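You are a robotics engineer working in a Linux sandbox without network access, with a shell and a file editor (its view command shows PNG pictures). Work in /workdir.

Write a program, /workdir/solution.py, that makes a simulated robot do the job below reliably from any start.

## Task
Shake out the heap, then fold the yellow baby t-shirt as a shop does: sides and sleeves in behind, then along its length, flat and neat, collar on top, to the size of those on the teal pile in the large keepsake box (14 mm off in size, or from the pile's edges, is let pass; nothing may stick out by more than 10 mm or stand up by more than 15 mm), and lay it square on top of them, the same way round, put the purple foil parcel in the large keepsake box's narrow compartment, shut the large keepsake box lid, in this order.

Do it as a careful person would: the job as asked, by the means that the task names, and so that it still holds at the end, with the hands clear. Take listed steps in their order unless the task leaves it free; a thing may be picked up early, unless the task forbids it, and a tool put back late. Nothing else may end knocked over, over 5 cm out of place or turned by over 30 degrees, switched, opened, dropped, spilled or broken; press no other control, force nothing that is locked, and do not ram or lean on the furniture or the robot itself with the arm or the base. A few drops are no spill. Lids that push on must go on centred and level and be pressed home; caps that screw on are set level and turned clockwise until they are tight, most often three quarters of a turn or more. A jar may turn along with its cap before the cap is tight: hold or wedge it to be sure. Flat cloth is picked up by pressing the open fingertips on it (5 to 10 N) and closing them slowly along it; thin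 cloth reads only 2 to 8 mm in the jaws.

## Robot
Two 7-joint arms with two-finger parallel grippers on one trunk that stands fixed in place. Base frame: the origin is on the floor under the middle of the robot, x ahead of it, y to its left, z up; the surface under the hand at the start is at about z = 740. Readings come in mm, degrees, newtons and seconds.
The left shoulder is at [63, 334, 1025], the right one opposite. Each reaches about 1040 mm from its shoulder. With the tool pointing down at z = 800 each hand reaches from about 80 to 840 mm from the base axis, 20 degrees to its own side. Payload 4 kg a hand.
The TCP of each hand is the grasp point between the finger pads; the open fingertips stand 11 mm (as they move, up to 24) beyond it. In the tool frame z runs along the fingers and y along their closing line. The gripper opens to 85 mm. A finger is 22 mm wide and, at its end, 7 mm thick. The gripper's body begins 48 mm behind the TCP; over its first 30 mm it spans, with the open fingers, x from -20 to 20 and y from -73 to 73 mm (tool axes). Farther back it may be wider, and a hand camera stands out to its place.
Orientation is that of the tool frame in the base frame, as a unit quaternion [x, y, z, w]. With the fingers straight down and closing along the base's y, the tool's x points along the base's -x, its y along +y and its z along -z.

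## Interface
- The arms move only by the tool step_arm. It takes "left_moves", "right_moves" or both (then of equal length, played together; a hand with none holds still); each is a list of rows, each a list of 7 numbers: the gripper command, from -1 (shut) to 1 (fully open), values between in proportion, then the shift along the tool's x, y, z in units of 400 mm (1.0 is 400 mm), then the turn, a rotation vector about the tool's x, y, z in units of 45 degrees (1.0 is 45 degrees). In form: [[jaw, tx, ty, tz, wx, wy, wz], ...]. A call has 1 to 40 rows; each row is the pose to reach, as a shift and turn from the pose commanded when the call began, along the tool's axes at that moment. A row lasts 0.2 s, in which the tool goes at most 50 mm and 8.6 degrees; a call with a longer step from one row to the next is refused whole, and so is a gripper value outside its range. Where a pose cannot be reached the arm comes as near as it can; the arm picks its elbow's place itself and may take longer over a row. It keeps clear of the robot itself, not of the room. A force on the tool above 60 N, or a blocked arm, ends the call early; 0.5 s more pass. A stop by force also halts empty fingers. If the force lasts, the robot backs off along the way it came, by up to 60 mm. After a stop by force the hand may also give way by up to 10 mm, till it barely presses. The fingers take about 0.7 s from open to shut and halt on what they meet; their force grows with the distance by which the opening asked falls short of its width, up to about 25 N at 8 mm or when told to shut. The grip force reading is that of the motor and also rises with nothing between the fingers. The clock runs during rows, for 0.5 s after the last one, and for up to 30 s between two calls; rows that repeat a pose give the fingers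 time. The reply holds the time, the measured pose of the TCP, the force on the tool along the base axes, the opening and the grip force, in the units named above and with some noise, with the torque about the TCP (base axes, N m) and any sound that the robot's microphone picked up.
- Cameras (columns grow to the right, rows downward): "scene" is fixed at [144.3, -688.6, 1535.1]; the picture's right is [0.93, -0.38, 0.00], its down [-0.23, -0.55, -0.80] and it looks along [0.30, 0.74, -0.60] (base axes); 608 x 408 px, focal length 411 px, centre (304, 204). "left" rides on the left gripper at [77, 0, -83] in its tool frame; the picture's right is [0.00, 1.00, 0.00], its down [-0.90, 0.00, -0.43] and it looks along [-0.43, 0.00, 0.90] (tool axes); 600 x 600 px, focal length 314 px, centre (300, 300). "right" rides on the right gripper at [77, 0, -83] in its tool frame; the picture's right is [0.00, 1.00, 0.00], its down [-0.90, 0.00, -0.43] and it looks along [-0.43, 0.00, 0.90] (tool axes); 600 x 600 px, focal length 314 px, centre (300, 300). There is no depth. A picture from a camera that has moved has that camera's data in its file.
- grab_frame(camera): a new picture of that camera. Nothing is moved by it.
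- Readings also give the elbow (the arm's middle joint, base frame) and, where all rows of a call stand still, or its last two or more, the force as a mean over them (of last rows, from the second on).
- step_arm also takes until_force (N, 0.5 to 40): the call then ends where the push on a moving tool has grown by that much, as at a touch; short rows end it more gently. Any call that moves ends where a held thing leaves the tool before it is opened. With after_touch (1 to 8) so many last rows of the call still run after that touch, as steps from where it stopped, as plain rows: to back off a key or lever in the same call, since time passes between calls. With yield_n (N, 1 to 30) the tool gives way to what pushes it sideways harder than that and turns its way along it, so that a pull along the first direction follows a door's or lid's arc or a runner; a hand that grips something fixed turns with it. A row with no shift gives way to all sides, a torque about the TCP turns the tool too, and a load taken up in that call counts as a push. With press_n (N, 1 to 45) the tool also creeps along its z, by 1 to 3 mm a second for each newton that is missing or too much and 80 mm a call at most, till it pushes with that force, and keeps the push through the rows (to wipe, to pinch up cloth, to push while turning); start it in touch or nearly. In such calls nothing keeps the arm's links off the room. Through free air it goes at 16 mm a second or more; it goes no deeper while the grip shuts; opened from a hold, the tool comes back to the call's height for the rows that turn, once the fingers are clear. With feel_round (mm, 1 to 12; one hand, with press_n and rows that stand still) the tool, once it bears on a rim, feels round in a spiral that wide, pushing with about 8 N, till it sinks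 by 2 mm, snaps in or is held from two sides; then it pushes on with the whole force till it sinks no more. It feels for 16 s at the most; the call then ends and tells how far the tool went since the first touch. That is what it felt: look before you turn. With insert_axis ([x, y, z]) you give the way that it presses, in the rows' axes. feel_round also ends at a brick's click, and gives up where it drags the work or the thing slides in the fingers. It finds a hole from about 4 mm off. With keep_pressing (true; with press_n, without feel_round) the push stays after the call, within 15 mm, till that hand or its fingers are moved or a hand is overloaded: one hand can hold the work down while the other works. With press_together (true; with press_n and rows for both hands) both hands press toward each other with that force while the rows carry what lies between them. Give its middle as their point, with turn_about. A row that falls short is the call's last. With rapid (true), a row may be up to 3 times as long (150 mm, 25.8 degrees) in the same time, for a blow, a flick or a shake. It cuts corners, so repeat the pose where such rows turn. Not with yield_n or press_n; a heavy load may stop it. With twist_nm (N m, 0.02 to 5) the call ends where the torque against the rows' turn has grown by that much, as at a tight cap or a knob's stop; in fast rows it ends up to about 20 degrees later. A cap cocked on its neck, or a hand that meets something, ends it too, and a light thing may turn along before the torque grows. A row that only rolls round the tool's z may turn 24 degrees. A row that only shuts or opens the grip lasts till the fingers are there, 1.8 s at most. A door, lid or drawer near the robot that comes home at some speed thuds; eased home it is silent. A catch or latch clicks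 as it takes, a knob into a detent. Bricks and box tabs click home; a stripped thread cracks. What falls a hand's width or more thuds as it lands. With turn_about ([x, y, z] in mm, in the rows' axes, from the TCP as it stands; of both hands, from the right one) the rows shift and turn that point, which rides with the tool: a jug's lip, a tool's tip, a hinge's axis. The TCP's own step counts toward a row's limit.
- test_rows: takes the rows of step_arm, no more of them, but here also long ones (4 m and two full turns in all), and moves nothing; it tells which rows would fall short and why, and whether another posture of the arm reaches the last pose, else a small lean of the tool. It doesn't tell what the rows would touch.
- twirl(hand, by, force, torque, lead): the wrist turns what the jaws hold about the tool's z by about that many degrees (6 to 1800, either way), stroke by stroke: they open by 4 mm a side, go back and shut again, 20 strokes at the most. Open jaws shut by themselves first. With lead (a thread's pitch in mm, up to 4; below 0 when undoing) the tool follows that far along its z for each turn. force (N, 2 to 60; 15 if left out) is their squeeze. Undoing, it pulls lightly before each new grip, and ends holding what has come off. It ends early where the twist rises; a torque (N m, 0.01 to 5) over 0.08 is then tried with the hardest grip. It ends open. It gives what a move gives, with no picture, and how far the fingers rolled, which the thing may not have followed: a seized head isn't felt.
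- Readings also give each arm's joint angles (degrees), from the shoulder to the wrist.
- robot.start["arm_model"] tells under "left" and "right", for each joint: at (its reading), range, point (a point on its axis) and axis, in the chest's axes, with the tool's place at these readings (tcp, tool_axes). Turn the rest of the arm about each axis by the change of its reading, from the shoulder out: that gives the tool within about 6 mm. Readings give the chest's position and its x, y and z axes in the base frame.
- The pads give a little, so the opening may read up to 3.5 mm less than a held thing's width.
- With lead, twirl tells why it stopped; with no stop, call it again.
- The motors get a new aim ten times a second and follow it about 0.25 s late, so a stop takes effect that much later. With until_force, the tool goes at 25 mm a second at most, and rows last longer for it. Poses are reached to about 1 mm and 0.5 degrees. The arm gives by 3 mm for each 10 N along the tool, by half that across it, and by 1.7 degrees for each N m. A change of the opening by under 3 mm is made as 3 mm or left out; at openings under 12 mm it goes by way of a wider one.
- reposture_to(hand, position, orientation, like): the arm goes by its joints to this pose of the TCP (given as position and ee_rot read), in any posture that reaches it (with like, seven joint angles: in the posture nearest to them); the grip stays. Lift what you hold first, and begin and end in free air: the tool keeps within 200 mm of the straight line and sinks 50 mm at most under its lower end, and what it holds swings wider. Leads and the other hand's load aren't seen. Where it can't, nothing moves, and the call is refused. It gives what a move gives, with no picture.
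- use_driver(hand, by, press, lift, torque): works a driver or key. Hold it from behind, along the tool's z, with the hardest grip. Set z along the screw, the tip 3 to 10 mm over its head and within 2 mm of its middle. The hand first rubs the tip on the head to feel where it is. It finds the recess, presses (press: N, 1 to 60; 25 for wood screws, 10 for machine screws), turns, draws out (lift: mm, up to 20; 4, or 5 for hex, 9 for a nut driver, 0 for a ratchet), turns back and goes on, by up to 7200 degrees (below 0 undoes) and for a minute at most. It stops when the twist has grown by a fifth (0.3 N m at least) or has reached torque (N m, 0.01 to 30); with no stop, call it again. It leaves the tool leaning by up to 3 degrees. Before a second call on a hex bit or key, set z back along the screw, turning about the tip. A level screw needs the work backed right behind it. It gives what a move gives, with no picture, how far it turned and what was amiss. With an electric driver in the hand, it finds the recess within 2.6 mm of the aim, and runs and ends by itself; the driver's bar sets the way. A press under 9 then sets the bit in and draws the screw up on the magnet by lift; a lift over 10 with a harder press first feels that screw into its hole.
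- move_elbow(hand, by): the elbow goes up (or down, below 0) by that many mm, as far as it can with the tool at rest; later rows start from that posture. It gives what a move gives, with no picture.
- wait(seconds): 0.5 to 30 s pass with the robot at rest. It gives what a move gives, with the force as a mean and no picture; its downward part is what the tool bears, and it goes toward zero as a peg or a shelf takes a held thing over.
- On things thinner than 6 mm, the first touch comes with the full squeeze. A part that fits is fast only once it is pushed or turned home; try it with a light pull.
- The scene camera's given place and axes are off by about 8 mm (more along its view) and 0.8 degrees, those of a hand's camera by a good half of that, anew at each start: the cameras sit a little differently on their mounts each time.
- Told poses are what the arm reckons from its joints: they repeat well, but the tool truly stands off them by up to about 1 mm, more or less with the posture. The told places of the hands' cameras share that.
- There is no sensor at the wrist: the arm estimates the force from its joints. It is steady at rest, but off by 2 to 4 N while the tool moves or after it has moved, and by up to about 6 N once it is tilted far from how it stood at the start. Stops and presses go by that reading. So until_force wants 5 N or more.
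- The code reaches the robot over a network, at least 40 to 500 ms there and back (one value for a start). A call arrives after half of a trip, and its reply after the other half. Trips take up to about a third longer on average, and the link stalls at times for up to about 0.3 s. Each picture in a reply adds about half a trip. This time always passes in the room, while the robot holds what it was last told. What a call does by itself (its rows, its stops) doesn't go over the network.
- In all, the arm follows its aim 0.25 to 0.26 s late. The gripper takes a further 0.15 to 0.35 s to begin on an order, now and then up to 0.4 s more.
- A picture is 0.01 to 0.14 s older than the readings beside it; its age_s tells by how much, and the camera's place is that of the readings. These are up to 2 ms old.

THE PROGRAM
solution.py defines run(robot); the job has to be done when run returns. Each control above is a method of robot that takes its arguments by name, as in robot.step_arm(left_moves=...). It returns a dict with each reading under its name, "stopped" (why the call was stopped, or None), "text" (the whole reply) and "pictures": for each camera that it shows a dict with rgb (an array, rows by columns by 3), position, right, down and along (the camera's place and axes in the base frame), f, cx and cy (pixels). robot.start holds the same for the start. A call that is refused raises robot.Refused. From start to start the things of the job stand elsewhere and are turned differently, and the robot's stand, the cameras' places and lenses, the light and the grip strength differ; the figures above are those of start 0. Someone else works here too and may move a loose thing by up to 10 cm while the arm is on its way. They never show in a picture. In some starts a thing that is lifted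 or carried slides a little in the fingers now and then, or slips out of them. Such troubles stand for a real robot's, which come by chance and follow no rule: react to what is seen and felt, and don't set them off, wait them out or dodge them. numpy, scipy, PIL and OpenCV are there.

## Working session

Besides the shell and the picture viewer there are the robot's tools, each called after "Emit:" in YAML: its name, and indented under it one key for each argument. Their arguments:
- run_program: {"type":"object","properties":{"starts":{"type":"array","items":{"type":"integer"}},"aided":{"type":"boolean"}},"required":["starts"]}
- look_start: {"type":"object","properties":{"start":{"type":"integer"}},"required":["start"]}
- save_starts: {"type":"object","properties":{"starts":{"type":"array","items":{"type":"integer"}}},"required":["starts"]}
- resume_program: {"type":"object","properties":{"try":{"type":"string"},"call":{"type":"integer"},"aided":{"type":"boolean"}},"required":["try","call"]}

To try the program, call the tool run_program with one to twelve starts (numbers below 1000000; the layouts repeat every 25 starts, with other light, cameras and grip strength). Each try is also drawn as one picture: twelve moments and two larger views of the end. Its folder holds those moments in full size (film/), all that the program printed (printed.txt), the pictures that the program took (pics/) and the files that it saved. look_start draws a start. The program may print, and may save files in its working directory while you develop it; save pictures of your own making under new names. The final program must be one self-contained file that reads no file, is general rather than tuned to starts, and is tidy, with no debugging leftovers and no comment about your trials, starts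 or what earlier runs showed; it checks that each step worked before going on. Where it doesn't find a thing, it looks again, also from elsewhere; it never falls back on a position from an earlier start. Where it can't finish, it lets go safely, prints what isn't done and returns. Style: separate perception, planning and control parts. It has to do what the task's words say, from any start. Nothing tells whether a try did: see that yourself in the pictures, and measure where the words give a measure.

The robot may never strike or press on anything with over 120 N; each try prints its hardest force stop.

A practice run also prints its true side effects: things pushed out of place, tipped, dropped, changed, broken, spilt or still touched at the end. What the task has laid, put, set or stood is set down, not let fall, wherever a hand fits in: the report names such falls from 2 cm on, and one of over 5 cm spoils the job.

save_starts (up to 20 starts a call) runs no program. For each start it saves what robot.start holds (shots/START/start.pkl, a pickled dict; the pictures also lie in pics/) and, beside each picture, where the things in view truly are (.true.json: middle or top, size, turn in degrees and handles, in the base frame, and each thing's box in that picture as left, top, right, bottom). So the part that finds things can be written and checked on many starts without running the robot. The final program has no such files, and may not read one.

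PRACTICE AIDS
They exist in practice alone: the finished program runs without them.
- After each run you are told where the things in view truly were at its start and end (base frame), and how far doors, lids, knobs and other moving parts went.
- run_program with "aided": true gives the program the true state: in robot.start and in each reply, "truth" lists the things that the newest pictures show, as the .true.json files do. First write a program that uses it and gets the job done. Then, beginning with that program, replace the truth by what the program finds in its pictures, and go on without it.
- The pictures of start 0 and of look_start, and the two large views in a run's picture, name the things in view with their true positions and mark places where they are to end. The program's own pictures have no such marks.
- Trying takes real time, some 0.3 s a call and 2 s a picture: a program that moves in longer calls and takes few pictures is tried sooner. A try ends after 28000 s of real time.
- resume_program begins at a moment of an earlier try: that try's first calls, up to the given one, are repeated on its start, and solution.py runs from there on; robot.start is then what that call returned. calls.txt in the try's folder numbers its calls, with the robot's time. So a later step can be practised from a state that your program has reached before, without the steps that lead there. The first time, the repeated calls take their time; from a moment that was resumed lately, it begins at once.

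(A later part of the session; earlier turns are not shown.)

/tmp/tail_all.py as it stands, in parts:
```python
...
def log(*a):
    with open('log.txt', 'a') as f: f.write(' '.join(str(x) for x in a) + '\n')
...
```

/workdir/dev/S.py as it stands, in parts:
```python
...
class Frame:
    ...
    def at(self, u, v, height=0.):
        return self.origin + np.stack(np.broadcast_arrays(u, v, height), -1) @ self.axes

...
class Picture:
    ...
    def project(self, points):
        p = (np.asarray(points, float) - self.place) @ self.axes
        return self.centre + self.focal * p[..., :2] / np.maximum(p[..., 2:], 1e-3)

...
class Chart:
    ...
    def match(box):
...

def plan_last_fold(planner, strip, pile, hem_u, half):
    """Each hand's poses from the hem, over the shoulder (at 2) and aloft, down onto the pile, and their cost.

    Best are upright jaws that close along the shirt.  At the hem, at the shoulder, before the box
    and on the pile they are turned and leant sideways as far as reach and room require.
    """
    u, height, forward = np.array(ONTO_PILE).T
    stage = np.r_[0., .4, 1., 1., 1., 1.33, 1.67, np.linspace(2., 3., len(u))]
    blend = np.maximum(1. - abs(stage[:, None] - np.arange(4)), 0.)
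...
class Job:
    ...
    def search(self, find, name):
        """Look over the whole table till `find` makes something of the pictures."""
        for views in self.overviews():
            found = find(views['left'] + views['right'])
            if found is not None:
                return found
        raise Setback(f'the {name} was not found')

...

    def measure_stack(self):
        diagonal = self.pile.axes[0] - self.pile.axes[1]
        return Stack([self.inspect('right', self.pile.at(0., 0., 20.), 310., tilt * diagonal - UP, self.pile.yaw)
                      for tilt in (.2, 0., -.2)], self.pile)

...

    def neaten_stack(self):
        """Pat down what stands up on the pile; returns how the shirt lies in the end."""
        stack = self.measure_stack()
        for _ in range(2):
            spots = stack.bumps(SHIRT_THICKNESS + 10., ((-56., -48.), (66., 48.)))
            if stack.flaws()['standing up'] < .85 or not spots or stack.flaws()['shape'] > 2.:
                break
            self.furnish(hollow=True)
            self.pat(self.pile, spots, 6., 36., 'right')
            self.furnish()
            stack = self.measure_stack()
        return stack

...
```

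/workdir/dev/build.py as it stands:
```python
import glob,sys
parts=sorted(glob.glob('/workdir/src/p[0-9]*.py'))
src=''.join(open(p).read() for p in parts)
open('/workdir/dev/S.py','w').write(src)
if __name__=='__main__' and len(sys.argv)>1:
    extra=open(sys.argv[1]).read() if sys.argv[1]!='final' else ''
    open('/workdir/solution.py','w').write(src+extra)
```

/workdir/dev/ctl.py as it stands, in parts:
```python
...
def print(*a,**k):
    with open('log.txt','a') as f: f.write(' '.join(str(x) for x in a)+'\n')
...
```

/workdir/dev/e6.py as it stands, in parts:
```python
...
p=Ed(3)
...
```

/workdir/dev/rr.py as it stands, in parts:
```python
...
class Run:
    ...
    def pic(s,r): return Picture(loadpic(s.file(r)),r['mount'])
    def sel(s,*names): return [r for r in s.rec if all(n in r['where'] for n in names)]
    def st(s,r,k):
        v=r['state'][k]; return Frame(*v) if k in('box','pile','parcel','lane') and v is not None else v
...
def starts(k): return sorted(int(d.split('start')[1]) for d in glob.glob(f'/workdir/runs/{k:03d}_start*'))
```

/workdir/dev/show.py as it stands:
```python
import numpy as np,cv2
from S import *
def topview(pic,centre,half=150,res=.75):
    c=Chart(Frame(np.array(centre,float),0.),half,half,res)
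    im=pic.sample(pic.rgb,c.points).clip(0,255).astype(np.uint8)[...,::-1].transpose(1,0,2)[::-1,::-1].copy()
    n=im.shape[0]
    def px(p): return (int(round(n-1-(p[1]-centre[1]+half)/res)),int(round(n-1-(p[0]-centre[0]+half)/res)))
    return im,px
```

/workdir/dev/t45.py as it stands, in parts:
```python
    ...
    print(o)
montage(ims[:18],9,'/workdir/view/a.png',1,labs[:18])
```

Emit:
run_program:
  starts: [4000,4001,4004,4005,4007,4008,4011,4012,4014,4016,4019,4023]
  aided: true

```text
start 4000: the program ran to its end; ended at 757 s after 340 calls; force stops 0; side effects: none; picture: runs/023_start4000/film.png
truly, at the start (base frame, mm): yellow baby t-shirt middle [531.0, -338.0, 772.0], its own corners (two of the hem, then the upper outer ends) [[484.0, -292.0, 742.0], [507.0, -327.0, 742.0], [501.0, -426.0, 745.0], [613.0, -280.0, 741.0]], the middle of its top edge [594.0, -404.0, 749.0], 25% lying open; purple foil parcel middle [548.0, 708.0, 758.0], turned 36.0 degrees; large keepsake box's narrow compartment top [505.0, -117.0, 782.0], turned -94.0 degrees; large keepsake box lid middle [668.0, -27.0, 942.0], turned to 102.0 degrees (shut 0.0, open 102.0)
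truly, at the end (base frame, mm): yellow baby t-shirt middle [437.0, 15.0, 814.0], its own corners (two of the hem, then the upper outer ends) [[392.0, 27.0, 805.0], [391.0, -15.0, 825.0], [463.0, 50.0, 796.0], [446.0, -24.0, 786.0]], the middle of its top edge [508.0, 31.0, 787.0], 23% lying open; purple foil parcel middle [524.0, 325.0, 758.0], turned -4.0 degrees; large keepsake box lid middle [512.0, -16.0, 843.0], turned to 4.1 degrees (shut 0.0, open 102.0); folded teal t-shirt middle [511.0, 16.0, 774.0], turned -94.0 degrees; large keepsake box middle [512.0, -16.0, 782.0], turned -94.0 degrees; folded teal t-shirt middle [515.0, 13.0, 754.0], turned -94.0 degrees
truly, parts that move: large keepsake box lid turns from 0 (shut) to 102 (open) degrees: 102 at the start, 4.1 to 102 on the way, 4.1 at the end
FAILED stack_shirt Setback('the shirt could not be folded')
FAILED stow_parcel Setback('the parcel could not be put in')

start 4001: the program ran to its end; ended at 512 s after 216 calls; force stops 0; side effects: none; picture: runs/023_start4001/film.png
truly, at the start (base frame, mm): yellow baby t-shirt middle [590.0, -592.0, 772.0], its own corners (two of the hem, then the upper outer ends) [[558.0, -533.0, 742.0], [570.0, -574.0, 742.0], [535.0, -667.0, 745.0], [685.0, -561.0, 741.0]], the middle of its top edge [630.0, -674.0, 749.0], 25% lying open; purple foil parcel middle [515.0, 462.0, 758.0], turned -50.0 degrees; large keepsake box's narrow compartment top [547.0, -316.0, 782.0], turned -107.0 degrees; large keepsake box lid middle [726.0, -265.0, 942.0], turned to 102.0 degrees (shut 0.0, open 102.0)
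truly, at the end (base frame, mm): yellow baby t-shirt middle [490.0, -160.0, 812.0], its own corners (two of the hem, then the upper outer ends) [[445.0, -163.0, 744.0], [459.0, -184.0, 780.0], [508.0, -224.0, 785.0], [487.0, -177.0, 818.0]], the middle of its top edge [508.0, -147.0, 789.0], 21% lying open; purple foil parcel middle [546.0, -315.0, 800.0], turned -18.0 degrees; large keepsake box lid middle [577.0, -219.0, 843.0], turned to 4.4 degrees (shut 0.0, open 102.0); folded teal t-shirt middle [583.0, -188.0, 774.0], turned -107.0 degrees; large keepsake box middle [577.0, -219.0, 782.0], turned -107.0 degrees; folded teal t-shirt middle [586.0, -198.0, 754.0], turned -107.0 degrees
truly, parts that move: large keepsake box lid turns from 0 (shut) to 102 (open) degrees: 102 at the start, 4.4 to 102 on the way, 4.4 at the end
FAILED stack_shirt Setback('the shirt could not be folded')

start 4004: the program ran to its end; ended at 1201 s after 515 calls; force stops 0; side effects: baby parcel broken; picture: runs/023_start4004/film.png
truly, at the start (base frame, mm): yellow baby t-shirt middle [523.0, -605.0, 772.0], its own corners (two of the hem, then the upper outer ends) [[495.0, -545.0, 742.0], [504.0, -586.0, 742.0], [462.0, -677.0, 745.0], [620.0, -582.0, 741.0]], the middle of its top edge [556.0, -690.0, 749.0], 25% lying open; purple foil parcel middle [555.0, 375.0, 758.0], turned 124.0 degrees; large keepsake box's narrow compartment top [626.0, -361.0, 782.0], turned -82.0 degrees; large keepsake box lid middle [766.0, -239.0, 942.0], turned to 102.0 degrees (shut 0.0, open 102.0)
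truly, at the end (base frame, mm): yellow baby t-shirt middle [497.0, 113.0, 759.0], its own corners (two of the hem, then the upper outer ends) [[523.0, 83.0, 754.0], [660.0, 98.0, 743.0], [446.0, 149.0, 760.0], [496.0, 143.0, 741.0]], the middle of its top edge [392.0, 77.0, 744.0], 31% lying open; purple foil parcel middle [624.0, -362.0, 800.0], turned -171.0 degrees; large keepsake box's narrow compartment top [627.0, -364.0, 782.0], turned -82.0 degrees; large keepsake box lid middle [767.0, -241.0, 942.0], turned to 102.0 degrees (shut 0.0, open 102.0)
truly, parts that move: large keepsake box lid turns from 0 (shut) to 102 (open) degrees: 102 at the start, 102 to 102 on the way, 102 at the end
FAILED stack_shirt Setback('the shirt could not be folded')
FAILED shut_lid Setback('the lid could not be shut')

start 4005: the program ran to its end; ended at 526 s after 233 calls; force stops 0; side effects: none; picture: runs/023_start4005/film.png
truly, at the start (base frame, mm): yellow baby t-shirt middle [561.0, -514.0, 772.0], its own corners (two of the hem, then the upper outer ends) [[551.0, -448.0, 742.0], [548.0, -491.0, 742.0], [484.0, -567.0, 745.0], [661.0, -517.0, 741.0]], the middle of its top edge [572.0, -605.0, 749.0], 25% lying open; purple foil parcel middle [464.0, 485.0, 758.0], turned 50.0 degrees; large keepsake box's narrow compartment top [577.0, -266.0, 782.0], turned -63.0 degrees; large keepsake box lid middle [670.0, -104.0, 942.0], turned to 102.0 degrees (shut 0.0, open 102.0)
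truly, at the end (base frame, mm): yellow baby t-shirt middle [429.0, -180.0, 810.0], its own corners (two of the hem, then the upper outer ends) [[400.0, -163.0, 824.0], [435.0, -238.0, 799.0], [444.0, -149.0, 794.0], [460.0, -163.0, 785.0]], the middle of its top edge [524.0, -140.0, 786.0], 29% lying open; purple foil parcel middle [576.0, -265.0, 800.0], turned 27.0 degrees; large keepsake box lid middle [531.0, -176.0, 841.0], turned to 3.5 degrees (shut 0.0, open 102.0); large keepsake box middle [531.0, -176.0, 782.0], turned -63.0 degrees
truly, parts that move: large keepsake box lid turns from 0 (shut) to 102 (open) degrees: 102 at the start, 3.5 to 102 on the way, 3.5 at the end
FAILED stack_shirt Setback('the shirt could not be folded')

start 4007: the program ran to its end; ended at 806 s after 398 calls; force stops 0; side effects: none; picture: runs/023_start4007/film.png
truly, at the start (base frame, mm): yellow baby t-shirt middle [523.0, -474.0, 772.0], its own corners (two of the hem, then the upper outer ends) [[505.0, -410.0, 742.0], [507.0, -453.0, 742.0], [452.0, -536.0, 745.0], [622.0, -466.0, 741.0]], the middle of its top edge [543.0, -564.0, 749.0], 25% lying open; purple foil parcel middle [579.0, 473.0, 758.0], turned -36.0 degrees; large keepsake box's narrow compartment top [602.0, -278.0, 782.0], turned -78.0 degrees; large keepsake box lid middle [734.0, -146.0, 942.0], turned to 102.0 degrees (shut 0.0, open 102.0)
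truly, at the end (base frame, mm): yellow baby t-shirt middle [507.0, 165.0, 756.0], its own corners (two of the hem, then the upper outer ends) [[514.0, 159.0, 742.0], [611.0, 85.0, 742.0], [584.0, 289.0, 741.0], [475.0, 73.0, 747.0]], the middle of its top edge [440.0, 220.0, 744.0], 42% lying open; purple foil parcel middle [599.0, -277.0, 800.0], turned 11.0 degrees; large keepsake box's narrow compartment top [603.0, -279.0, 782.0], turned -78.0 degrees; large keepsake box lid middle [734.0, -147.0, 942.0], turned to 102.0 degrees (shut 0.0, open 102.0)
truly, parts that move: large keepsake box lid turns from 0 (shut) to 102 (open) degrees: 102 at the start, 102 to 102 on the way, 102 at the end
FAILED stack_shirt Setback('the shirt could not be folded')
FAILED shut_lid Setback('the lid could not be shut')

start 4008: the program ran to its end; ended at 1001 s after 398 calls; force stops 0; side effects: none; picture: runs/023_start4008/film.png
truly, at the start (base frame, mm): yellow baby t-shirt middle [477.0, -741.0, 772.0], its own corners (two of the hem, then the upper outer ends) [[439.0, -686.0, 742.0], [455.0, -725.0, 742.0], [430.0, -822.0, 745.0], [568.0, -700.0, 741.0]], the middle of its top edge [525.0, -818.0, 749.0], 24% lying open; purple foil parcel middle [462.0, 224.0, 758.0], turned 38.0 degrees; large keepsake box's narrow compartment top [543.0, -525.0, 782.0], turned -76.0 degrees; large keepsake box lid middle [670.0, -388.0, 942.0], turned to 102.0 degrees (shut 0.0, open 102.0); folded teal t-shirt middle [507.0, -397.0, 774.0], turned -75.0 degrees; large keepsake box middle [518.0, -427.0, 782.0], turned -76.0 degrees; folded teal t-shirt middle [512.0, -390.0, 754.0], turned -76.0 degrees
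truly, at the end (base frame, mm): purple foil parcel middle [546.0, -524.0, 800.0], turned 15.0 degrees; large keepsake box lid middle [518.0, -428.0, 834.0], turned to -0.0 degrees (shut 0.0, open 102.0); large keepsake box middle [518.0, -428.0, 782.0], turned -76.0 degrees
truly, parts that move: large keepsake box lid turns from 0 (shut) to 102 (open) degrees: 102 at the start, -0 to 102 on the way, -0 at the end
stack ['overhang', 'sticking out']

start 4011: the program ran to its end; ended at 999 s after 433 calls; force stops 0; side effects: none; picture: runs/023_start4011/film.png
truly, at the start (base frame, mm): yellow baby t-shirt middle [557.0, -712.0, 772.0], its own corners (two of the hem, then the upper outer ends) [[515.0, -661.0, 742.0], [534.0, -699.0, 742.0], [518.0, -797.0, 745.0], [645.0, -663.0, 741.0]], the middle of its top edge [613.0, -785.0, 749.0], 25% lying open; purple foil parcel middle [523.0, 241.0, 758.0], turned 82.0 degrees; large keepsake box's narrow compartment top [584.0, -512.0, 782.0], turned -89.0 degrees; large keepsake box lid middle [738.0, -407.0, 942.0], turned to 102.0 degrees (shut 0.0, open 102.0)
truly, at the end (base frame, mm): yellow baby t-shirt middle [586.0, -21.0, 747.0], its own corners (two of the hem, then the upper outer ends) [[462.0, 135.0, 742.0], [418.0, -123.0, 747.0], [670.0, -208.0, 741.0], [652.0, 161.0, 741.0]], the middle of its top edge [576.0, -39.0, 747.0], 70% lying open; purple foil parcel middle [582.0, -511.0, 800.0], turned 1.0 degrees; large keepsake box's narrow compartment top [584.0, -513.0, 782.0], turned -89.0 degrees; large keepsake box lid middle [738.0, -408.0, 942.0], turned to 102.0 degrees (shut 0.0, open 102.0)
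truly, parts that move: large keepsake box lid turns from 0 (shut) to 102 (open) degrees: 102 at the start, 102 to 102 on the way, 102 at the end
FAILED stack_shirt Setback('the shirt could not be folded')
FAILED shut_lid Setback('the lid could not be shut')

start 4012: the program ran to its end; ended at 673 s after 291 calls; force stops 0; side effects: none; picture: runs/023_start4012/film.png
truly, at the start (base frame, mm): yellow baby t-shirt middle [621.0, -508.0, 772.0], its own corners (two of the hem, then the upper outer ends) [[594.0, -447.0, 742.0], [603.0, -489.0, 742.0], [561.0, -579.0, 745.0], [718.0, -484.0, 741.0]], the middle of its top edge [655.0, -593.0, 749.0], 25% lying open; purple foil parcel middle [630.0, 536.0, 758.0], turned 161.0 degrees; large keepsake box's narrow compartment top [667.0, -259.0, 782.0], turned -81.0 degrees; large keepsake box lid middle [804.0, -133.0, 942.0], turned to 102.0 degrees (shut 0.0, open 102.0)
truly, at the end (base frame, mm): yellow baby t-shirt middle [567.0, -129.0, 804.0], its own corners (two of the hem, then the upper outer ends) [[504.0, -116.0, 742.0], [565.0, -225.0, 751.0], [638.0, -201.0, 792.0], [591.0, -100.0, 785.0]], the middle of its top edge [632.0, -94.0, 786.0], 26% lying open; purple foil parcel middle [669.0, -255.0, 800.0], turned -171.0 degrees; large keepsake box lid middle [649.0, -159.0, 839.0], turned to 2.3 degrees (shut 0.0, open 102.0); large keepsake box middle [650.0, -159.0, 782.0], turned -81.0 degrees
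truly, parts that move: large keepsake box lid turns from 0 (shut) to 102 (open) degrees: 102 at the start, 2.3 to 102 on the way, 2.3 at the end
FAILED stack_shirt Setback('the shirt could not be folded')

start 4014: the program ran to its end; ended at 1009 s after 415 calls; force stops 0; side effects: none; picture: runs/023_start4014/film.png
truly, at the start (base frame, mm): yellow baby t-shirt middle [399.0, -679.0, 772.0], its own corners (two of the hem, then the upper outer ends) [[377.0, -616.0, 742.0], [382.0, -659.0, 742.0], [332.0, -744.0, 745.0], [498.0, -666.0, 741.0]], the middle of its top edge [424.0, -767.0, 749.0], 24% lying open; purple foil parcel middle [423.0, 278.0, 758.0], turned 43.0 degrees; large keepsake box's narrow compartment top [415.0, -444.0, 782.0], turned -74.0 degrees; large keepsake box lid middle [538.0, -304.0, 942.0], turned to 102.0 degrees (shut 0.0, open 102.0); large keepsake box middle [387.0, -347.0, 782.0], turned -74.0 degrees; folded teal t-shirt middle [376.0, -317.0, 774.0], turned -74.0 degrees; folded teal t-shirt middle [380.0, -311.0, 754.0], turned -74.0 degrees
truly, at the end (base frame, mm): yellow baby t-shirt middle [300.0, -352.0, 812.0], its own corners (two of the hem, then the upper outer ends) [[269.0, -383.0, 766.0], [279.0, -380.0, 801.0], [306.0, -319.0, 791.0], [241.0, -280.0, 805.0]], the middle of its top edge [387.0, -321.0, 786.0], 29% lying open; purple foil parcel middle [373.0, -23.0, 758.0], turned 16.0 degrees; large keepsake box lid middle [388.0, -347.0, 842.0], turned to 3.9 degrees (shut 0.0, open 102.0); large keepsake box middle [387.0, -347.0, 782.0], turned -74.0 degrees
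truly, parts that move: large keepsake box lid turns from 0 (shut) to 102 (open) degrees: 102 at the start, 3.9 to 102 on the way, 3.9 at the end
FAILED stack_shirt Setback('the shirt could not be folded')
FAILED stow_parcel Setback('the parcel could not be put in')

start 4016: the program ran to its end; ended at 757 s after 356 calls; force stops 0; side effects: none; picture: runs/023_start4016/film.png
truly, at the start (base frame, mm): yellow baby t-shirt middle [347.0, -197.0, 772.0], its own corners (two of the hem, then the upper outer ends) [[297.0, -154.0, 742.0], [322.0, -188.0, 742.0], [322.0, -287.0, 745.0], [425.0, -136.0, 741.0]], the middle of its top edge [413.0, -260.0, 749.0], 25% lying open; purple foil parcel middle [375.0, 815.0, 758.0], turned -73.0 degrees; large keepsake box's narrow compartment top [435.0, 45.0, 782.0], turned -88.0 degrees; large keepsake box lid middle [588.0, 151.0, 942.0], turned to 102.0 degrees (shut 0.0, open 102.0)
truly, at the end (base frame, mm): yellow baby t-shirt middle [336.0, 168.0, 812.0], its own corners (two of the hem, then the upper outer ends) [[297.0, 170.0, 749.0], [296.0, 70.0, 762.0], [308.0, 168.0, 819.0], [305.0, 224.0, 778.0]], the middle of its top edge [438.0, 163.0, 787.0], 22% lying open; purple foil parcel middle [394.0, 404.0, 758.0], turned 2.0 degrees; large keepsake box lid middle [432.0, 146.0, 841.0], turned to 3.5 degrees (shut 0.0, open 102.0); folded teal t-shirt middle [428.0, 178.0, 774.0], turned -88.0 degrees; large keepsake box middle [432.0, 146.0, 782.0], turned -88.0 degrees; folded teal t-shirt middle [434.0, 179.0, 754.0], turned -89.0 degrees
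truly, parts that move: large keepsake box lid turns from 0 (shut) to 102 (open) degrees: 102 at the start, 3.5 to 102 on the way, 3.5 at the end
FAILED stack_shirt Setback('the shirt could not be folded')
FAILED stow_parcel Setback('the parcel could not be put in')

start 4019: the program ran to its end; ended at 919 s after 399 calls; force stops 0; side effects: none; picture: runs/023_start4019/film.png
truly, at the start (base frame, mm): yellow baby t-shirt middle [487.0, -445.0, 772.0], its own corners (two of the hem, then the upper outer ends) [[433.0, -406.0, 742.0], [461.0, -438.0, 742.0], [469.0, -537.0, 745.0], [560.0, -377.0, 741.0]], the middle of its top edge [558.0, -503.0, 749.0], 25% lying open; purple foil parcel middle [494.0, 595.0, 758.0], turned -172.0 degrees; large keepsake box's narrow compartment top [555.0, -176.0, 782.0], turned -74.0 degrees; large keepsake box lid middle [677.0, -35.0, 942.0], turned to 102.0 degrees (shut 0.0, open 102.0)
truly, at the end (base frame, mm): yellow baby t-shirt middle [452.0, 184.0, 761.0], its own corners (two of the hem, then the upper outer ends) [[509.0, 97.0, 742.0], [455.0, 233.0, 742.0], [291.0, 167.0, 741.0], [518.0, 111.0, 748.0]], the middle of its top edge [432.0, 175.0, 744.0], 33% lying open; purple foil parcel middle [553.0, -175.0, 800.0], turned -164.0 degrees; large keepsake box lid middle [526.0, -81.0, 834.0], turned to -0.0 degrees (shut 0.0, open 102.0); folded teal t-shirt middle [515.0, -51.0, 774.0], turned -73.0 degrees; large keepsake box middle [527.0, -80.0, 782.0], turned -74.0 degrees; folded teal t-shirt middle [519.0, -44.0, 754.0], turned -74.0 degrees
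truly, parts that move: large keepsake box lid turns from 0 (shut) to 102 (open) degrees: 102 at the start, -0 to 102 on the way, -0 at the end
FAILED stack_shirt Setback('the shirt could not be folded')

start 4023: the program ran to its end; ended at 975 s after 374 calls; force stops 0; side effects: none; picture: runs/023_start4023/film.png
truly, at the start (base frame, mm): yellow baby t-shirt middle [465.0, -517.0, 772.0], its own corners (two of the hem, then the upper outer ends) [[441.0, -455.0, 742.0], [448.0, -497.0, 742.0], [400.0, -584.0, 745.0], [563.0, -499.0, 741.0]], the middle of its top edge [494.0, -604.0, 749.0], 25% lying open; purple foil parcel middle [586.0, 419.0, 758.0], turned -58.0 degrees; large keepsake box's narrow compartment top [636.0, -291.0, 782.0], turned -69.0 degrees; large keepsake box lid middle [744.0, -140.0, 942.0], turned to 102.0 degrees (shut 0.0, open 102.0)
truly, at the end (base frame, mm): yellow baby t-shirt middle [569.0, 181.0, 750.0], its own corners (two of the hem, then the upper outer ends) [[492.0, 181.0, 742.0], [614.0, 353.0, 751.0], [418.0, 278.0, 745.0], [697.0, 50.0, 741.0]], the middle of its top edge [503.0, 79.0, 742.0], 55% lying open; purple foil parcel middle [636.0, -292.0, 800.0], turned 21.0 degrees; large keepsake box lid middle [598.0, -200.0, 834.0], turned to -0.0 degrees (shut 0.0, open 102.0); folded teal t-shirt middle [584.0, -171.0, 774.0], turned -68.0 degrees; large keepsake box middle [599.0, -200.0, 782.0], turned -69.0 degrees; folded teal t-shirt middle [588.0, -165.0, 754.0], turned -69.0 degrees
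truly, parts that move: large keepsake box lid turns from 0 (shut) to 102 (open) degrees: 102 at the start, -0 to 102 on the way, -0 at the end
FAILED stack_shirt Setback('the shirt could not be folded')
```

```bash
cd /workdir; cat > dev/ev.py <<'E'
import sys,glob,re
k=int(sys.argv[1]); pat=sys.argv[2] if len(sys.argv)>2 else '.'; only=sys.argv[3:]
for d in sorted(glob.glob(f'/workdir/runs/{k:03d}_start*')):
    n=d.split('start')[1]
    if only and n not in only: continue
    print('==',n); last=0
    for l in open(d+'/log.txt'):
        m=re.match(r'(\d+) ',l)
        if m: last=int(m.group(1))
        if (l.startswith('   #') or 'SETBACK' in l or 'STOP' in l and 'feel_table' not in l or 'REFUSED' in l or l.startswith('FAILED')) and re.search(pat,l):
            print(' ',last,re.sub(r'\.0\b','',re.sub(r' +',' ',l.strip().lstrip('# ')))[:260])
E
python3 dev/ev.py 23 'raised|SETBACK|REFUSED|FAILED' | cut -c1-170
```

```text
== 4000
  146 SETBACK None
  172 SETBACK Setback('the shirt was not found') ['stack_shirt', 'spread_shirt', 'shirt_outline', 'search']
  186 SETBACK None
  191 stack_shirt raised the shirt could not be folded
  191 FAILED stack_shirt Traceback (most recent call last):
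  329 FAILED stow_parcel Traceback (most recent call last):
== 4001
  142 SETBACK None
  169 SETBACK Setback('the shirt was not found') ['stack_shirt', 'spread_shirt', 'shirt_outline', 'search']
  183 SETBACK None
  188 stack_shirt raised the shirt could not be folded
  188 FAILED stack_shirt Traceback (most recent call last):
== 4004
  133 SETBACK None
  166 lay_by_cuffs raised the hanging shirt was not caught
  166 SETBACK Setback('the hanging shirt was not caught') ['spread_shirt', 'new', 'lay_by_cuffs', 'catch_other_cuff']
  199 lay_by_cuffs raised the hanging shirt was not caught
  199 SETBACK Setback('the hanging shirt was not caught') ['spread_shirt', 'new', 'lay_by_cuffs', 'catch_other_cuff']
  217 lay_by_cuffs raised a move ended early: out of reach
  217 SETBACK Setback('a move ended early: out of reach') ['spread_shirt', 'new', 'lay_by_cuffs', 'catch_other_cuff', 'travel', 'play']
  246 lay_by_cuffs raised a move ended early: out of reach
  246 SETBACK Setback('a move ended early: out of reach') ['spread_shirt', 'new', 'lay_by_cuffs', 'catch_other_cuff', 'travel', 'play']
  271 lay_by_cuffs raised a move ended early: out of reach
  271 SETBACK Setback('a move ended early: out of reach') ['spread_shirt', 'new', 'lay_by_cuffs', 'catch_other_cuff', 'travel', 'play']
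  297 lay_by_cuffs raised a move ended early: out of reach
  297 SETBACK Setback('a move ended early: out of reach') ['spread_shirt', 'new', 'lay_by_cuffs', 'catch_other_cuff', 'travel', 'play']
  326 lay_by_cuffs raised a move ended early: out of reach
  326 SETBACK Setback('a move ended early: out of reach') ['spread_shirt', 'new', 'lay_by_cuffs', 'catch_other_cuff', 'travel', 'play']
  352 lay_by_cuffs raised a move ended early: out of reach
  352 SETBACK Setback('a move ended early: out of reach') ['spread_shirt', 'new', 'lay_by_cuffs', 'catch_other_cuff', 'travel', 'play']
  368 SETBACK Setback('the shirt could not be spread flat') ['stack_shirt', 'spread_shirt']
  383 __init__ raised the shirt is not on the pile
  383 take_shirt_back raised the shirt is not on the pile
  383 stack_shirt raised the shirt could not be folded
  383 FAILED stack_shirt Traceback (most recent call last):
  413 move_parcel raised a move ended early: stopped in row 2 (right hand): the held thing left the tool; the commanded pose is now the measured one
  424 move_parcel raised a move ended early: stopped in row 4 (right hand): the held thing left the tool; the commanded pose is now the measured one
  453 measure_box raised the box and its pile could not be measured
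  478 measure_box raised the box and its pile could not be measured
  505 measure_box raised the box and its pile could not be measured
  513 FAILED shut_lid Traceback (most recent call last):
== 4005
  158 SETBACK None
  185 SETBACK Setback('the shirt was not found') ['stack_shirt', 'spread_shirt', 'shirt_outline', 'search']
  199 SETBACK None
  204 stack_shirt raised the shirt could not be folded
  204 FAILED stack_shirt Traceback (most recent call last):
== 4007
  139 fold_onto_pile raised the shoulders were not caught
  139 SETBACK Setback('the shoulders were not caught') ['stack_shirt', 'new', 'fold_onto_pile', 'gather_shoulders']
  149 __init__ raised the shirt is not on the pile
  149 take_shirt_back raised the shirt is not on the pile
  159 lay_by_cuffs raised a move ended early: out of reach
  159 SETBACK Setback('a move ended early: out of reach') ['spread_shirt', 'new', 'lay_by_cuffs', 'catch_other_cuff', 'travel', 'play']
  182 lay_by_cuffs raised a move ended early: out of reach
  182 SETBACK Setback('a move ended early: out of reach') ['spread_shirt', 'new', 'lay_by_cuffs', 'catch_other_cuff', 'travel', 'play']
  200 lay_by_cuffs raised a move ended early: out of reach
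  200 SETBACK Setback('a move ended early: out of reach') ['spread_shirt', 'new', 'lay_by_cuffs', 'catch_other_cuff', 'travel', 'play']
  219 lay_by_cuffs raised a move ended early: out of reach
  219 SETBACK Setback('a move ended early: out of reach') ['spread_shirt', 'new', 'lay_by_cuffs', 'catch_other_cuff', 'travel', 'play']
  238 lay_by_cuffs raised a move ended early: out of reach
  238 SETBACK Setback('a move ended early: out of reach') ['spread_shirt', 'new', 'lay_by_cuffs', 'catch_other_cuff', 'travel', 'play']
  259 lay_by_cuffs raised a move ended early: out of reach
  259 SETBACK Setback('a move ended early: out of reach') ['spread_shirt', 'new', 'lay_by_cuffs', 'catch_other_cuff', 'travel', 'play']
  277 lay_by_cuffs raised a move ended early: out of reach
  277 SETBACK Setback('a move ended early: out of reach') ['spread_shirt', 'new', 'lay_by_cuffs', 'catch_other_cuff', 'travel', 'play']
  292 lay_by_cuffs raised a move ended early: out of reach
  292 SETBACK Setback('a move ended early: out of reach') ['spread_shirt', 'new', 'lay_by_cuffs', 'hang_by', 'take_cloth', 'travel', 'play']
  295 SETBACK Setback('the shirt could not be spread flat') ['stack_shirt', 'spread_shirt']
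  310 __init__ raised the shirt is not on the pile
  310 take_shirt_back raised the shirt is not on the pile
  310 stack_shirt raised the shirt could not be folded
  310 FAILED stack_shirt Traceback (most recent call last):
  360 measure_box raised the box and its pile could not be measured
  374 measure_box raised the box and its pile could not be measured
  389 measure_box raised the box and its pile could not be measured
  396 FAILED shut_lid Traceback (most recent call last):
== 4008
  149 fold_onto_pile raised the shoulders were not caught
  149 SETBACK Setback('the shoulders were not caught') ['stack_shirt', 'new', 'fold_onto_pile', 'gather_shoulders']
  159 __init__ raised the shirt is not on the pile
  159 take_shirt_back raised the shirt is not on the pile
  184 lay_by_cuffs raised the hanging shirt was not caught
  184 SETBACK Setback('the hanging shirt was not caught') ['spread_shirt', 'new', 'lay_by_cuffs', 'catch_other_cuff']
== 4011
  142 SETBACK None
  175 lay_by_cuffs raised the hanging shirt was not caught
  175 SETBACK Setback('the hanging shirt was not caught') ['spread_shirt', 'new', 'lay_by_cuffs', 'catch_other_cuff']
  208 lay_by_cuffs raised the hanging shirt was not caught
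  208 SETBACK Setback('the hanging shirt was not caught') ['spread_shirt', 'new', 'lay_by_cuffs', 'catch_other_cuff']
  244 lay_by_cuffs raised the hanging shirt was not caught
  244 SETBACK Setback('the hanging shirt was not caught') ['spread_shirt', 'new', 'lay_by_cuffs', 'catch_other_cuff']
  280 lay_by_cuffs raised the hanging shirt was not caught
  280 SETBACK Setback('the hanging shirt was not caught') ['spread_shirt', 'new', 'lay_by_cuffs', 'catch_other_cuff']
  359 SETBACK Setback('the shirt could not be spread flat') ['stack_shirt', 'spread_shirt']
  368 __init__ raised the shirt is not on the pile
  368 take_shirt_back raised the shirt is not on the pile
  368 stack_shirt raised the shirt could not be folded
  368 FAILED stack_shirt Traceback (most recent call last):
  394 measure_box raised the box and its pile could not be measured
  410 measure_box raised the box and its pile could not be measured
  423 measure_box raised the box and its pile could not be measured
  431 FAILED shut_lid Traceback (most recent call last):
== 4012
  197 SETBACK None
  225 SETBACK Setback('the shirt was not found') ['stack_shirt', 'spread_shirt', 'shirt_outline', 'search']
  239 SETBACK None
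  244 stack_shirt raised the shirt could not be folded
  244 FAILED stack_shirt Traceback (most recent call last):
  252 move_parcel raised a finger came down on something
== 4014
  203 SETBACK None
  234 SETBACK Setback('the shirt was not found') ['stack_shirt', 'spread_shirt', 'shirt_outline', 'search']
  252 SETBACK None
  259 stack_shirt raised the shirt could not be folded
  259 FAILED stack_shirt Traceback (most recent call last):
  404 FAILED stow_parcel Traceback (most recent call last):
== 4016
  161 SETBACK None
  191 SETBACK Setback('the shirt was not found') ['stack_shirt', 'spread_shirt', 'shirt_outline', 'search']
  205 SETBACK None
  210 stack_shirt raised the shirt could not be folded
  210 FAILED stack_shirt Traceback (most recent call last):
  343 move_parcel raised a move ended early: stopped in row 10 (left hand): the held thing left the tool; the commanded pose is now the measured one
  345 FAILED stow_parcel Traceback (most recent call last):
== 4019
  147 fold_onto_pile raised the shoulders were not caught
  147 SETBACK Setback('the shoulders were not caught') ['stack_shirt', 'new', 'fold_onto_pile', 'gather_shoulders']
  156 __init__ raised the shirt is not on the pile
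  156 take_shirt_back raised the shirt is not on the pile
  181 lay_by_cuffs raised the hanging shirt was not caught
  181 SETBACK Setback('the hanging shirt was not caught') ['spread_shirt', 'new', 'lay_by_cuffs', 'catch_other_cuff']
  198 lay_by_cuffs raised the cloth slipped from the pinch
  198 SETBACK Setback('the cloth slipped from the pinch') ['spread_shirt', 'new', 'lay_by_cuffs', 'hang_by', 'take_cloth']
  226 lay_by_cuffs raised the hanging shirt was not caught
  226 SETBACK Setback('the hanging shirt was not caught') ['spread_shirt', 'new', 'lay_by_cuffs', 'catch_other_cuff']
  257 lay_by_cuffs raised the hanging shirt was not caught
  257 SETBACK Setback('the hanging shirt was not caught') ['spread_shirt', 'new', 'lay_by_cuffs', 'catch_other_cuff']
  323 lay_by_cuffs raised the hanging shirt was not caught
  323 SETBACK Setback('the hanging shirt was not caught') ['spread_shirt', 'new', 'lay_by_cuffs', 'catch_other_cuff']
  358 lay_by_cuffs raised the hanging shirt was not caught
  358 SETBACK Setback('the hanging shirt was not caught') ['spread_shirt', 'new', 'lay_by_cuffs', 'catch_other_cuff']
  363 SETBACK Setback('the shirt could not be spread flat') ['stack_shirt', 'spread_shirt']
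  372 __init__ raised the shirt is not on the pile
  372 take_shirt_back raised the shirt is not on the pile
  372 stack_shirt raised the shirt could not be folded
  372 FAILED stack_shirt Traceback (most recent call last):
== 4023
  131 fold_onto_pile raised the shoulders were not caught
  131 SETBACK Setback('the shoulders were not caught') ['stack_shirt', 'new', 'fold_onto_pile', 'gather_shoulders']
  140 __init__ raised the shirt is not on the pile
  140 take_shirt_back raised the shirt is not on the pile
  165 lay_by_cuffs raised the hanging shirt was not caught
  165 SETBACK Setback('the hanging shirt was not caught') ['spread_shirt', 'new', 'lay_by_cuffs', 'catch_other_cuff']
  211 lay_by_shoulders raised a move ended early: out of reach
  211 SETBACK Setback('a move ended early: out of reach') ['spread_shirt', 'new', 'lay_by_shoulders', 'lay_by_edge', 'shake_and_lay', 'carry_cloth', 'carry', 'follow', 'p
  214 214 REFUSED move_elbow ['put_down_cloth', '_put', 'spread_shirt', 'stack_shirt'] 461.53743653442575 is not a number from -400 to 400
  249 lay_by_cuffs raised the hanging shirt was not caught
  249 SETBACK Setback('the hanging shirt was not caught') ['spread_shirt', 'new', 'lay_by_cuffs', 'catch_other_cuff']
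  325 SETBACK Setback('the shirt could not be spread flat') ['stack_shirt', 'spread_shirt']
  334 __init__ raised the shirt is not on the pile
  334 take_shirt_back raised the shirt is not on the pile
  334 stack_shirt raised the shirt could not be folded
  334 FAILED stack_shirt Traceback (most recent call last):
```

```bash
cd /workdir; python3 dev/ev.py 23 'flaw|bounds|nearest|lay_by.* done|plan_last' | awk '/^==/{n=0} {n++; if(n<16) print}' | sed -e "s/'//g" -e 's/plan_last_fold/PLF/' -e 's/__init__//' | cut -c1-215
```

```text
== 4000
  47 lay_by_cuffs done
  58 lay_by_hem done
  62  (flaw 0.94 width 234 depth 345 sleeves, [[90.9, 203.6], [90.5, -202.7]], area, np.int64(94261))
  115 PLF (cost, 11.3, {left: 332, right: 332.3}, half, 52, strip, [419.5, 390.4, 740.1], -6.7, {left: [[83.3, -0.2, -1.7], [83.2, 6.6, -3.8], [85.1, 24.4, -9.7]], right: [[49.4, 27.7, 32.4], [76.6, 14.5, 30.8], [85
  122 nearest_cloth (92, 52)
  122 nearest_cloth (80, -52)
  135  (bounds, [[-24, -54], [135, 106]], top, 58.5, level, 33, {size: 19, overhang: 46, shortfall: 65, sticking out: 14.6, standing up: 38.5, shape: 9})
  141  (bounds, [[-25, -54], [136, 106]], top, 58.5, level, 31.5, {size: 17, overhang: 47, shortfall: 64, sticking out: 15, standing up: 38.5, shape: 9})
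  181  (bounds, [[-113, -66], [91, 85]], top, 75, level, 25.5, {size: 26, overhang: 24, shortfall: 15.5, sticking out: 31, standing up: 55, shape: 9})
== 4001
  44 lay_by_cuffs done
  55 lay_by_hem done
  59  (flaw 0.74 width 242 depth 342 sleeves, [[92.4, 207.3], [88.7, -204.1]], area, np.int64(94532))
  112 PLF (cost, 3.9, {left: 341.3, right: 331.3}, half, 52, strip, [414.9, 167.4, 739.8], 3.3, {left: [[93.3, -0, 0.5], [93.3, 6.9, 1.3], [73.1, 24.5, -5.4]], right: [[-102.8, 7.1, 31.4], [-89.5, 6.9, 12.9], [-107.
  120 nearest_cloth (116, 52)
  120 nearest_cloth (112, -52)
  131  (bounds, [[-48, -68], [120, 103]], top, 34.5, level, 24, {size: 10, overhang: 31, shortfall: 41, sticking out: 9, standing up: 14.5, shape: 9})
  137  (bounds, [[-48, -68], [120, 103]], top, 34.5, level, 24, {size: 10, overhang: 31, shortfall: 41, sticking out: 9, standing up: 14.5, shape: 9})
  178  (bounds, [[-132, -68], [61, 80]], top, 72, level, 45, {size: 15, overhang: 43, shortfall: 28, sticking out: 21, standing up: 52, shape: 9})
== 4004
  44 lay_by_cuffs done
  54 lay_by_hem done
  58  (flaw 0.82 width 252 depth 340 sleeves, [[82.9, 195], [92.9, -203.6]], area, np.int64(94587))
  102 PLF (cost, 6, {left: 332.7, right: 336.3}, half, 52, strip, [425, 84.3, 740.3], 3.9, {left: [[94.6, 0.3, -4], [94, 7, 0.9], [98.3, 24.9, 2.2]], right: [[-116.9, 9.5, 18.7], [-91.6, 7.1, 4.5], [-82.4, 24.5, 5.5
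  110 nearest_cloth (126, 52)
  110 nearest_cloth (116, -52)
  122  (bounds, [[-15, -65], [123, 102]], top, 42, level, 28.5, {size: 40, overhang: 34, shortfall: 74, sticking out: 5.3, standing up: 22, shape: 9})
  128  (bounds, [[-15, -65], [124, 102]], top, 42, level, 28.5, {size: 39, overhang: 35, shortfall: 74, sticking out: 6, standing up: 22, shape: 9})
== 4005
  44 lay_by_cuffs done
  57 lay_by_hem done
  63  (flaw 0.59 width 253 depth 344 sleeves, [[89.9, 203.7], [89.8, -204.1]], area, np.int64(94930))
  120 PLF (cost, 11.1, {left: 329, right: 330}, half, 52, strip, [346.5, 217.9, 739.8], -1.1, {left: [[-91.1, -0.4, -18.4], [-91.3, 6.6, -16.9], [-62.7, 28.6, -2.1]], right: [[-128.1, 7.8, 10], [-97.4, 8.8, 13.2], [
  128 nearest_cloth (82, 52)
  128 nearest_cloth (94, -52)
  139  (bounds, [[-66, -88], [108, 94]], top, 37.5, level, 22.5, {size: 19, overhang: 19, shortfall: 23, sticking out: 4, standing up: 17.5, shape: 0.6})
  147  (bounds, [[-69, -88], [108, 93]], top, 27, level, 19.5, {size: 18, overhang: 19, shortfall: 20, sticking out: 3, standing up: 7.5, shape: 0.6})
  153  (bounds, [[-69, -88], [108, 93]], top, 25.5, level, 19.5, {size: 18, overhang: 19, shortfall: 20, sticking out: 4, standing up: 6, shape: 0.6})
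  194  (bounds, [[-129, -84], [44, 89]], top, 79.5, level, 21, {size: 10, overhang: 40, shortfall: 45, sticking out: 11.5, standing up: 59.5, shape: 1.3})
== 4007
  44 lay_by_cuffs done
  54 lay_by_hem done
  58  (flaw 0.67 width 249 depth 344 sleeves, [[123.1, 167.7], [87.9, -202.1]], area, np.int64(91304))
  113 PLF (cost, 14.1, {left: 338.3, right: 333.3}, half, 44, strip, [459.5, 215.9, 739.7], -1.3, {left: [[104.6, 5, -19.1], [91.1, 7.3, -17.6], [100.9, 28.2, -13.3]], right: [[45.8, 22.1, 22.8], [81.4, 10, 19.1], [
  123 nearest_cloth (64, 44)
  123 nearest_cloth (60, -44)
  130 nearest_cloth (94, 44)
  130 nearest_cloth (86, -44)
  137 nearest_cloth (108, 44)
  137 nearest_cloth (110, -44)
== 4008
  44 lay_by_cuffs done
  64 lay_by_cuffs done
  74 lay_by_hem done
  78  (flaw 0.61 width 247 depth 344 sleeves, [[110.4, 191.1], [69.6, -172.6]], area, np.int64(90448))
  131 PLF (cost, 2.9, {left: 328, right: 326}, half, 52, strip, [301.8, -71.6, 739.8], 7.4, {left: [[-83, 1.8, -14.6], [-83.2, 8.8, -14.3], [-76.8, 26.9, -8.3]], right: [[-82.5, -1.9, 14.5], [-82.4, 4.9, 16], [-74.6
  138 nearest_cloth (46, 52)
  138 nearest_cloth (64, -52)
  143 nearest_cloth (94, 52)
  143 nearest_cloth (112, -52)
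  148 nearest_cloth (128, 52)
  148 nearest_cloth (118, -52)
  211 lay_by_cuffs done
  222 lay_by_hem done
  241 lay_by_cuffs done
== 4011
  45 lay_by_cuffs done
  55 lay_by_hem done
  60  (flaw 0.63 width 242 depth 344 sleeves, [[89.8, 206.7], [93.1, -206.4]], area, np.int64(96174))
  110 PLF (cost, 1.9, {left: 331.7, right: 336.7}, half, 52, strip, [405.7, -44.7, 740.3], 0.9, {left: [[94.8, 1.3, -15.3], [91.6, 7.4, -12.8], [91.2, 27.3, -14.7]], right: [[-93.5, 0.7, 11.2], [-89.9, 7, 4.7], [-89
  118 nearest_cloth (82, 52)
  118 nearest_cloth (86, -52)
  131  (bounds, [[-57, -82], [104, 97]], top, 42, level, 24, {size: 17, overhang: 15.5, shortfall: 32, sticking out: 6, standing up: 22, shape: 9})
  137  (bounds, [[-57, -82], [104, 97]], top, 43.5, level, 25.5, {size: 17, overhang: 15.5, shortfall: 32, sticking out: 6, standing up: 23.5, shape: 9})
  309 lay_by_cuffs done
  329 lay_by_cuffs done
  339 lay_by_hem done
  359 lay_by_cuffs done
== 4012
  44 lay_by_cuffs done
  64 lay_by_cuffs done
  84 lay_by_cuffs done
  94 lay_by_hem done
  98  (flaw 0.61 width 256 depth 344 sleeves, [[99.9, 195.9], [90.7, -203.2]], area, np.int64(93810))
  150 PLF (cost, 8.9, {left: 333, right: 335}, half, 52, strip, [457.2, 255.8, 739.8], -4.9, {left: [[103.8, 4, -16.2], [88.2, 6.7, -9.9], [99.1, 26.7, -7.8]], right: [[62.5, 17.2, 33], [81, 10.3, 20.6], [100, 21.2,
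  157 nearest_cloth (110, 52)
  157 nearest_cloth (106, -52)
  173  (bounds, [[-65, -83], [99, 94]], top, 37.5, level, 21, {size: 14, overhang: 12.5, shortfall: 24, sticking out: 6, standing up: 17.5, shape: 0.5})
  184  (bounds, [[-69, -85], [100, 93]], top, 28.5, level, 19.5, {size: 15, overhang: 11.5, shortfall: 20, sticking out: 5, standing up: 9, shape: 0.5})
  192  (bounds, [[-69, -85], [100, 93]], top, 28.5, level, 19.5, {size: 15, overhang: 11.5, shortfall: 20, sticking out: 5, standing up: 9, shape: 0.5})
  234  (bounds, [[-159, -77], [39, 84]], top, 79.5, level, 28.5, {size: 20, overhang: 70, shortfall: 50, sticking out: 20, standing up: 59.5, shape: 1.6})
== 4014
  45 lay_by_cuffs done
  64 lay_by_cuffs done
  84 lay_by_cuffs done
  96 lay_by_hem done
  101  (flaw 0.64 width 251 depth 346 sleeves, [[142, 169.4], [87.9, -204.5]], area, np.int64(92181))
  158 PLF (cost, 3.1, {left: 338, right: 338.3}, half, 52, strip, [237.9, 34.3, 740.1], 0.5, {left: [[-90.5, -0.2, -17.1], [-90.7, 6.9, -8], [-75.1, 27.3, -5.4]], right: [[-88, -0.4, 11.7], [-88, 6.3, 21.5], [-72.6,
  167 nearest_cloth (62, 52)
  167 nearest_cloth (64, -52)
  174 nearest_cloth (138, 52)
  174 nearest_cloth (138, -52)
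  189  (bounds, [[-25, -78], [122, 91]], top, 46.5, level, 30, {size: 31, overhang: 33, shortfall: 64, sticking out: 7, standing up: 26.5, shape: 9})
  197  (bounds, [[-25, -79], [122, 91]], top, 48, level, 30, {size: 31, overhang: 33, shortfall: 64, sticking out: 8, standing up: 28, shape: 9})
  246  (bounds, [[-110, -75], [74, 90]], top, 79.5, level, 30, {size: 6, overhang: 21, shortfall: 15, sticking out: 16, standing up: 59.5, shape: 1.5})
== 4016
  47 lay_by_cuffs done
  58 lay_by_hem done
  62  (flaw 0.66 width 255 depth 343 sleeves, [[90.6, 206.4], [73.5, -171.5]], area, np.int64(93349))
  131 PLF (cost, 19.8, {left: 337, right: 332}, half, 52, strip, [269, 508.9, 740], 7, {left: [[97, 0.2, -1.5], [97, 7.2, -1.5], [91.2, 24.9, -4.6]], right: [[59.7, 28.8, 49.4], [88.5, 8.2, 44.4], [90.9, 24.4, 25.6]
  138 nearest_cloth (104, 52)
  138 nearest_cloth (120, -52)
  150  (bounds, [[-60, -96], [107, 77]], top, 31.5, level, 22.5, {size: 11, overhang: 18, shortfall: 29, sticking out: 10, standing up: 11.5, shape: 9})
  156  (bounds, [[-59, -96], [107, 77]], top, 31.5, level, 24, {size: 12, overhang: 18, shortfall: 30, sticking out: 10, standing up: 11.5, shape: 9})
  200  (bounds, [[-122, -88], [48, 91]], top, 70.5, level, 61.5, {size: 16, overhang: 33, shortfall: 41, sticking out: 26.5, standing up: 50.5, shape: 9})
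== 4019
  44 lay_by_cuffs done
  57 lay_by_hem done
  61  (flaw 0.71 width 249 depth 342 sleeves, [[76.6, 191.3], [86.3, -203.6]], area, np.int64(94103))
  129 PLF (cost, 11.3, {left: 335.7, right: 332.3}, half, 52, strip, [360.6, 308.3, 740], 5.1, {left: [[-85.1, 0.4, -4.5], [-85.2, 7.6, -7.1], [-74.9, 27.3, -5.6]], right: [[-125.8, 20, 27.7], [-92.2, 7.9, 23.3], [-
  136 nearest_cloth (70, 52)
  136 nearest_cloth (64, -52)
  141 nearest_cloth (120, 52)
  141 nearest_cloth (138, -52)
  146 nearest_cloth (138, 52)
  146 nearest_cloth (138, -52)
  282 lay_by_cuffs done
  295 lay_by_hem done
== 4023
  45 lay_by_cuffs done
  55 lay_by_hem done
  61  (flaw 0.63 width 246 depth 344 sleeves, [[91.2, 201.7], [89, -203.6]], area, np.int64(94375))
  112 PLF (cost, 13.8, {left: 338, right: 334.3}, half, 52, strip, [410.1, 100.1, 739.3], 21.8, {left: [[111.2, -0.8, 2.1], [110.7, 5.3, 5.8], [105.9, 16.1, 8.6]], right: [[-118, 12.5, 23.5], [-76.9, 4.9, 9.8], [-69
  120 nearest_cloth (104, 52)
  120 nearest_cloth (76, -52)
  125 nearest_cloth (120, 52)
  125 nearest_cloth (124, -52)
  130 nearest_cloth (138, 52)
  130 nearest_cloth (138, -52)
  193 lay_by_cuffs done
  203 lay_by_hem done
  207  (flaw 3.18 width 233 depth 298 sleeves, [[102, 208.6], [97.1, -198.3]], area, np.int64(82899))
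  286 lay_by_cuffs done
```

```bash
cd /workdir/dev; cat mont.py; cat > t50.py <<'E'
from rr import *
k=int(sys.argv[1]); idx=int(sys.argv[2]) if len(sys.argv)>2 else 0
ims=[];labs=[]
for n in starts(k):
    R=Run(n,f'{k:03d}'); rs=R.sel('measure_stack','neaten_stack')
    if len(rs)<3*(idx+1): continue
    r=rs[3*idx+1]; p=R.pic(r); pile=R.st(r,'pile')
    u,v=np.meshgrid(np.arange(160,-150,-.8),np.arange(150,-150,-.8),indexing='ij')
    px=p.project(pile.at(u,v,15.)).astype(np.float32); im=cv2.remap(p.rgb,px[...,0],px[...,1],cv2.INTER_LINEAR).astype(np.uint8).copy()
    f=lambda u,v:(int((150-v)/.8),int((160-u)/.8))
    cv2.rectangle(im,f(89,81.5),f(-89,-81.5),(0,0,255),1); cv2.putText(im,str(n),(5,20),0,.6,(255,255,255),2)
    ims.append(im)
while len(ims)%4: ims.append(0*ims[0])
cv2.imwrite('/workdir/view/a.png',np.vstack([np.hstack(ims[i:i+4]) for i in range(0,len(ims),4)])[...,::-1])
E
python3 t50.py 23
```

```text
import cv2,numpy as np,sys
def montage(files,cols,out,scale=1.0,labels=None):
    ims=[]
    for i,f in enumerate(files):
        im=cv2.imread(f) if isinstance(f,str) else f
        im=cv2.resize(im,None,fx=scale,fy=scale,interpolation=cv2.INTER_AREA if scale<1 else cv2.INTER_CUBIC)
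        lab=labels[i] if labels else (f if isinstance(f,str) else str(i))
        cv2.putText(im,str(lab)[-40:],(3,14),cv2.FONT_HERSHEY_SIMPLEX,0.45,(0,0,255),1)
        ims.append(im)
    h=max(i.shape[0] for i in ims); w=max(i.shape[1] for i in ims)
    rows=(len(ims)+cols-1)//cols
    M=np.zeros((rows*h,cols*w,3),np.uint8)
    for i,im in enumerate(ims):
        M[i//cols*h:i//cols*h+im.shape[0],i%cols*w:i%cols*w+im.shape[1]]=im
    cv2.imwrite(out,M)
if __name__=='__main__':
    montage(sys.argv[4:],int(sys.argv[2]),sys.argv[1],float(sys.argv[3]))
```

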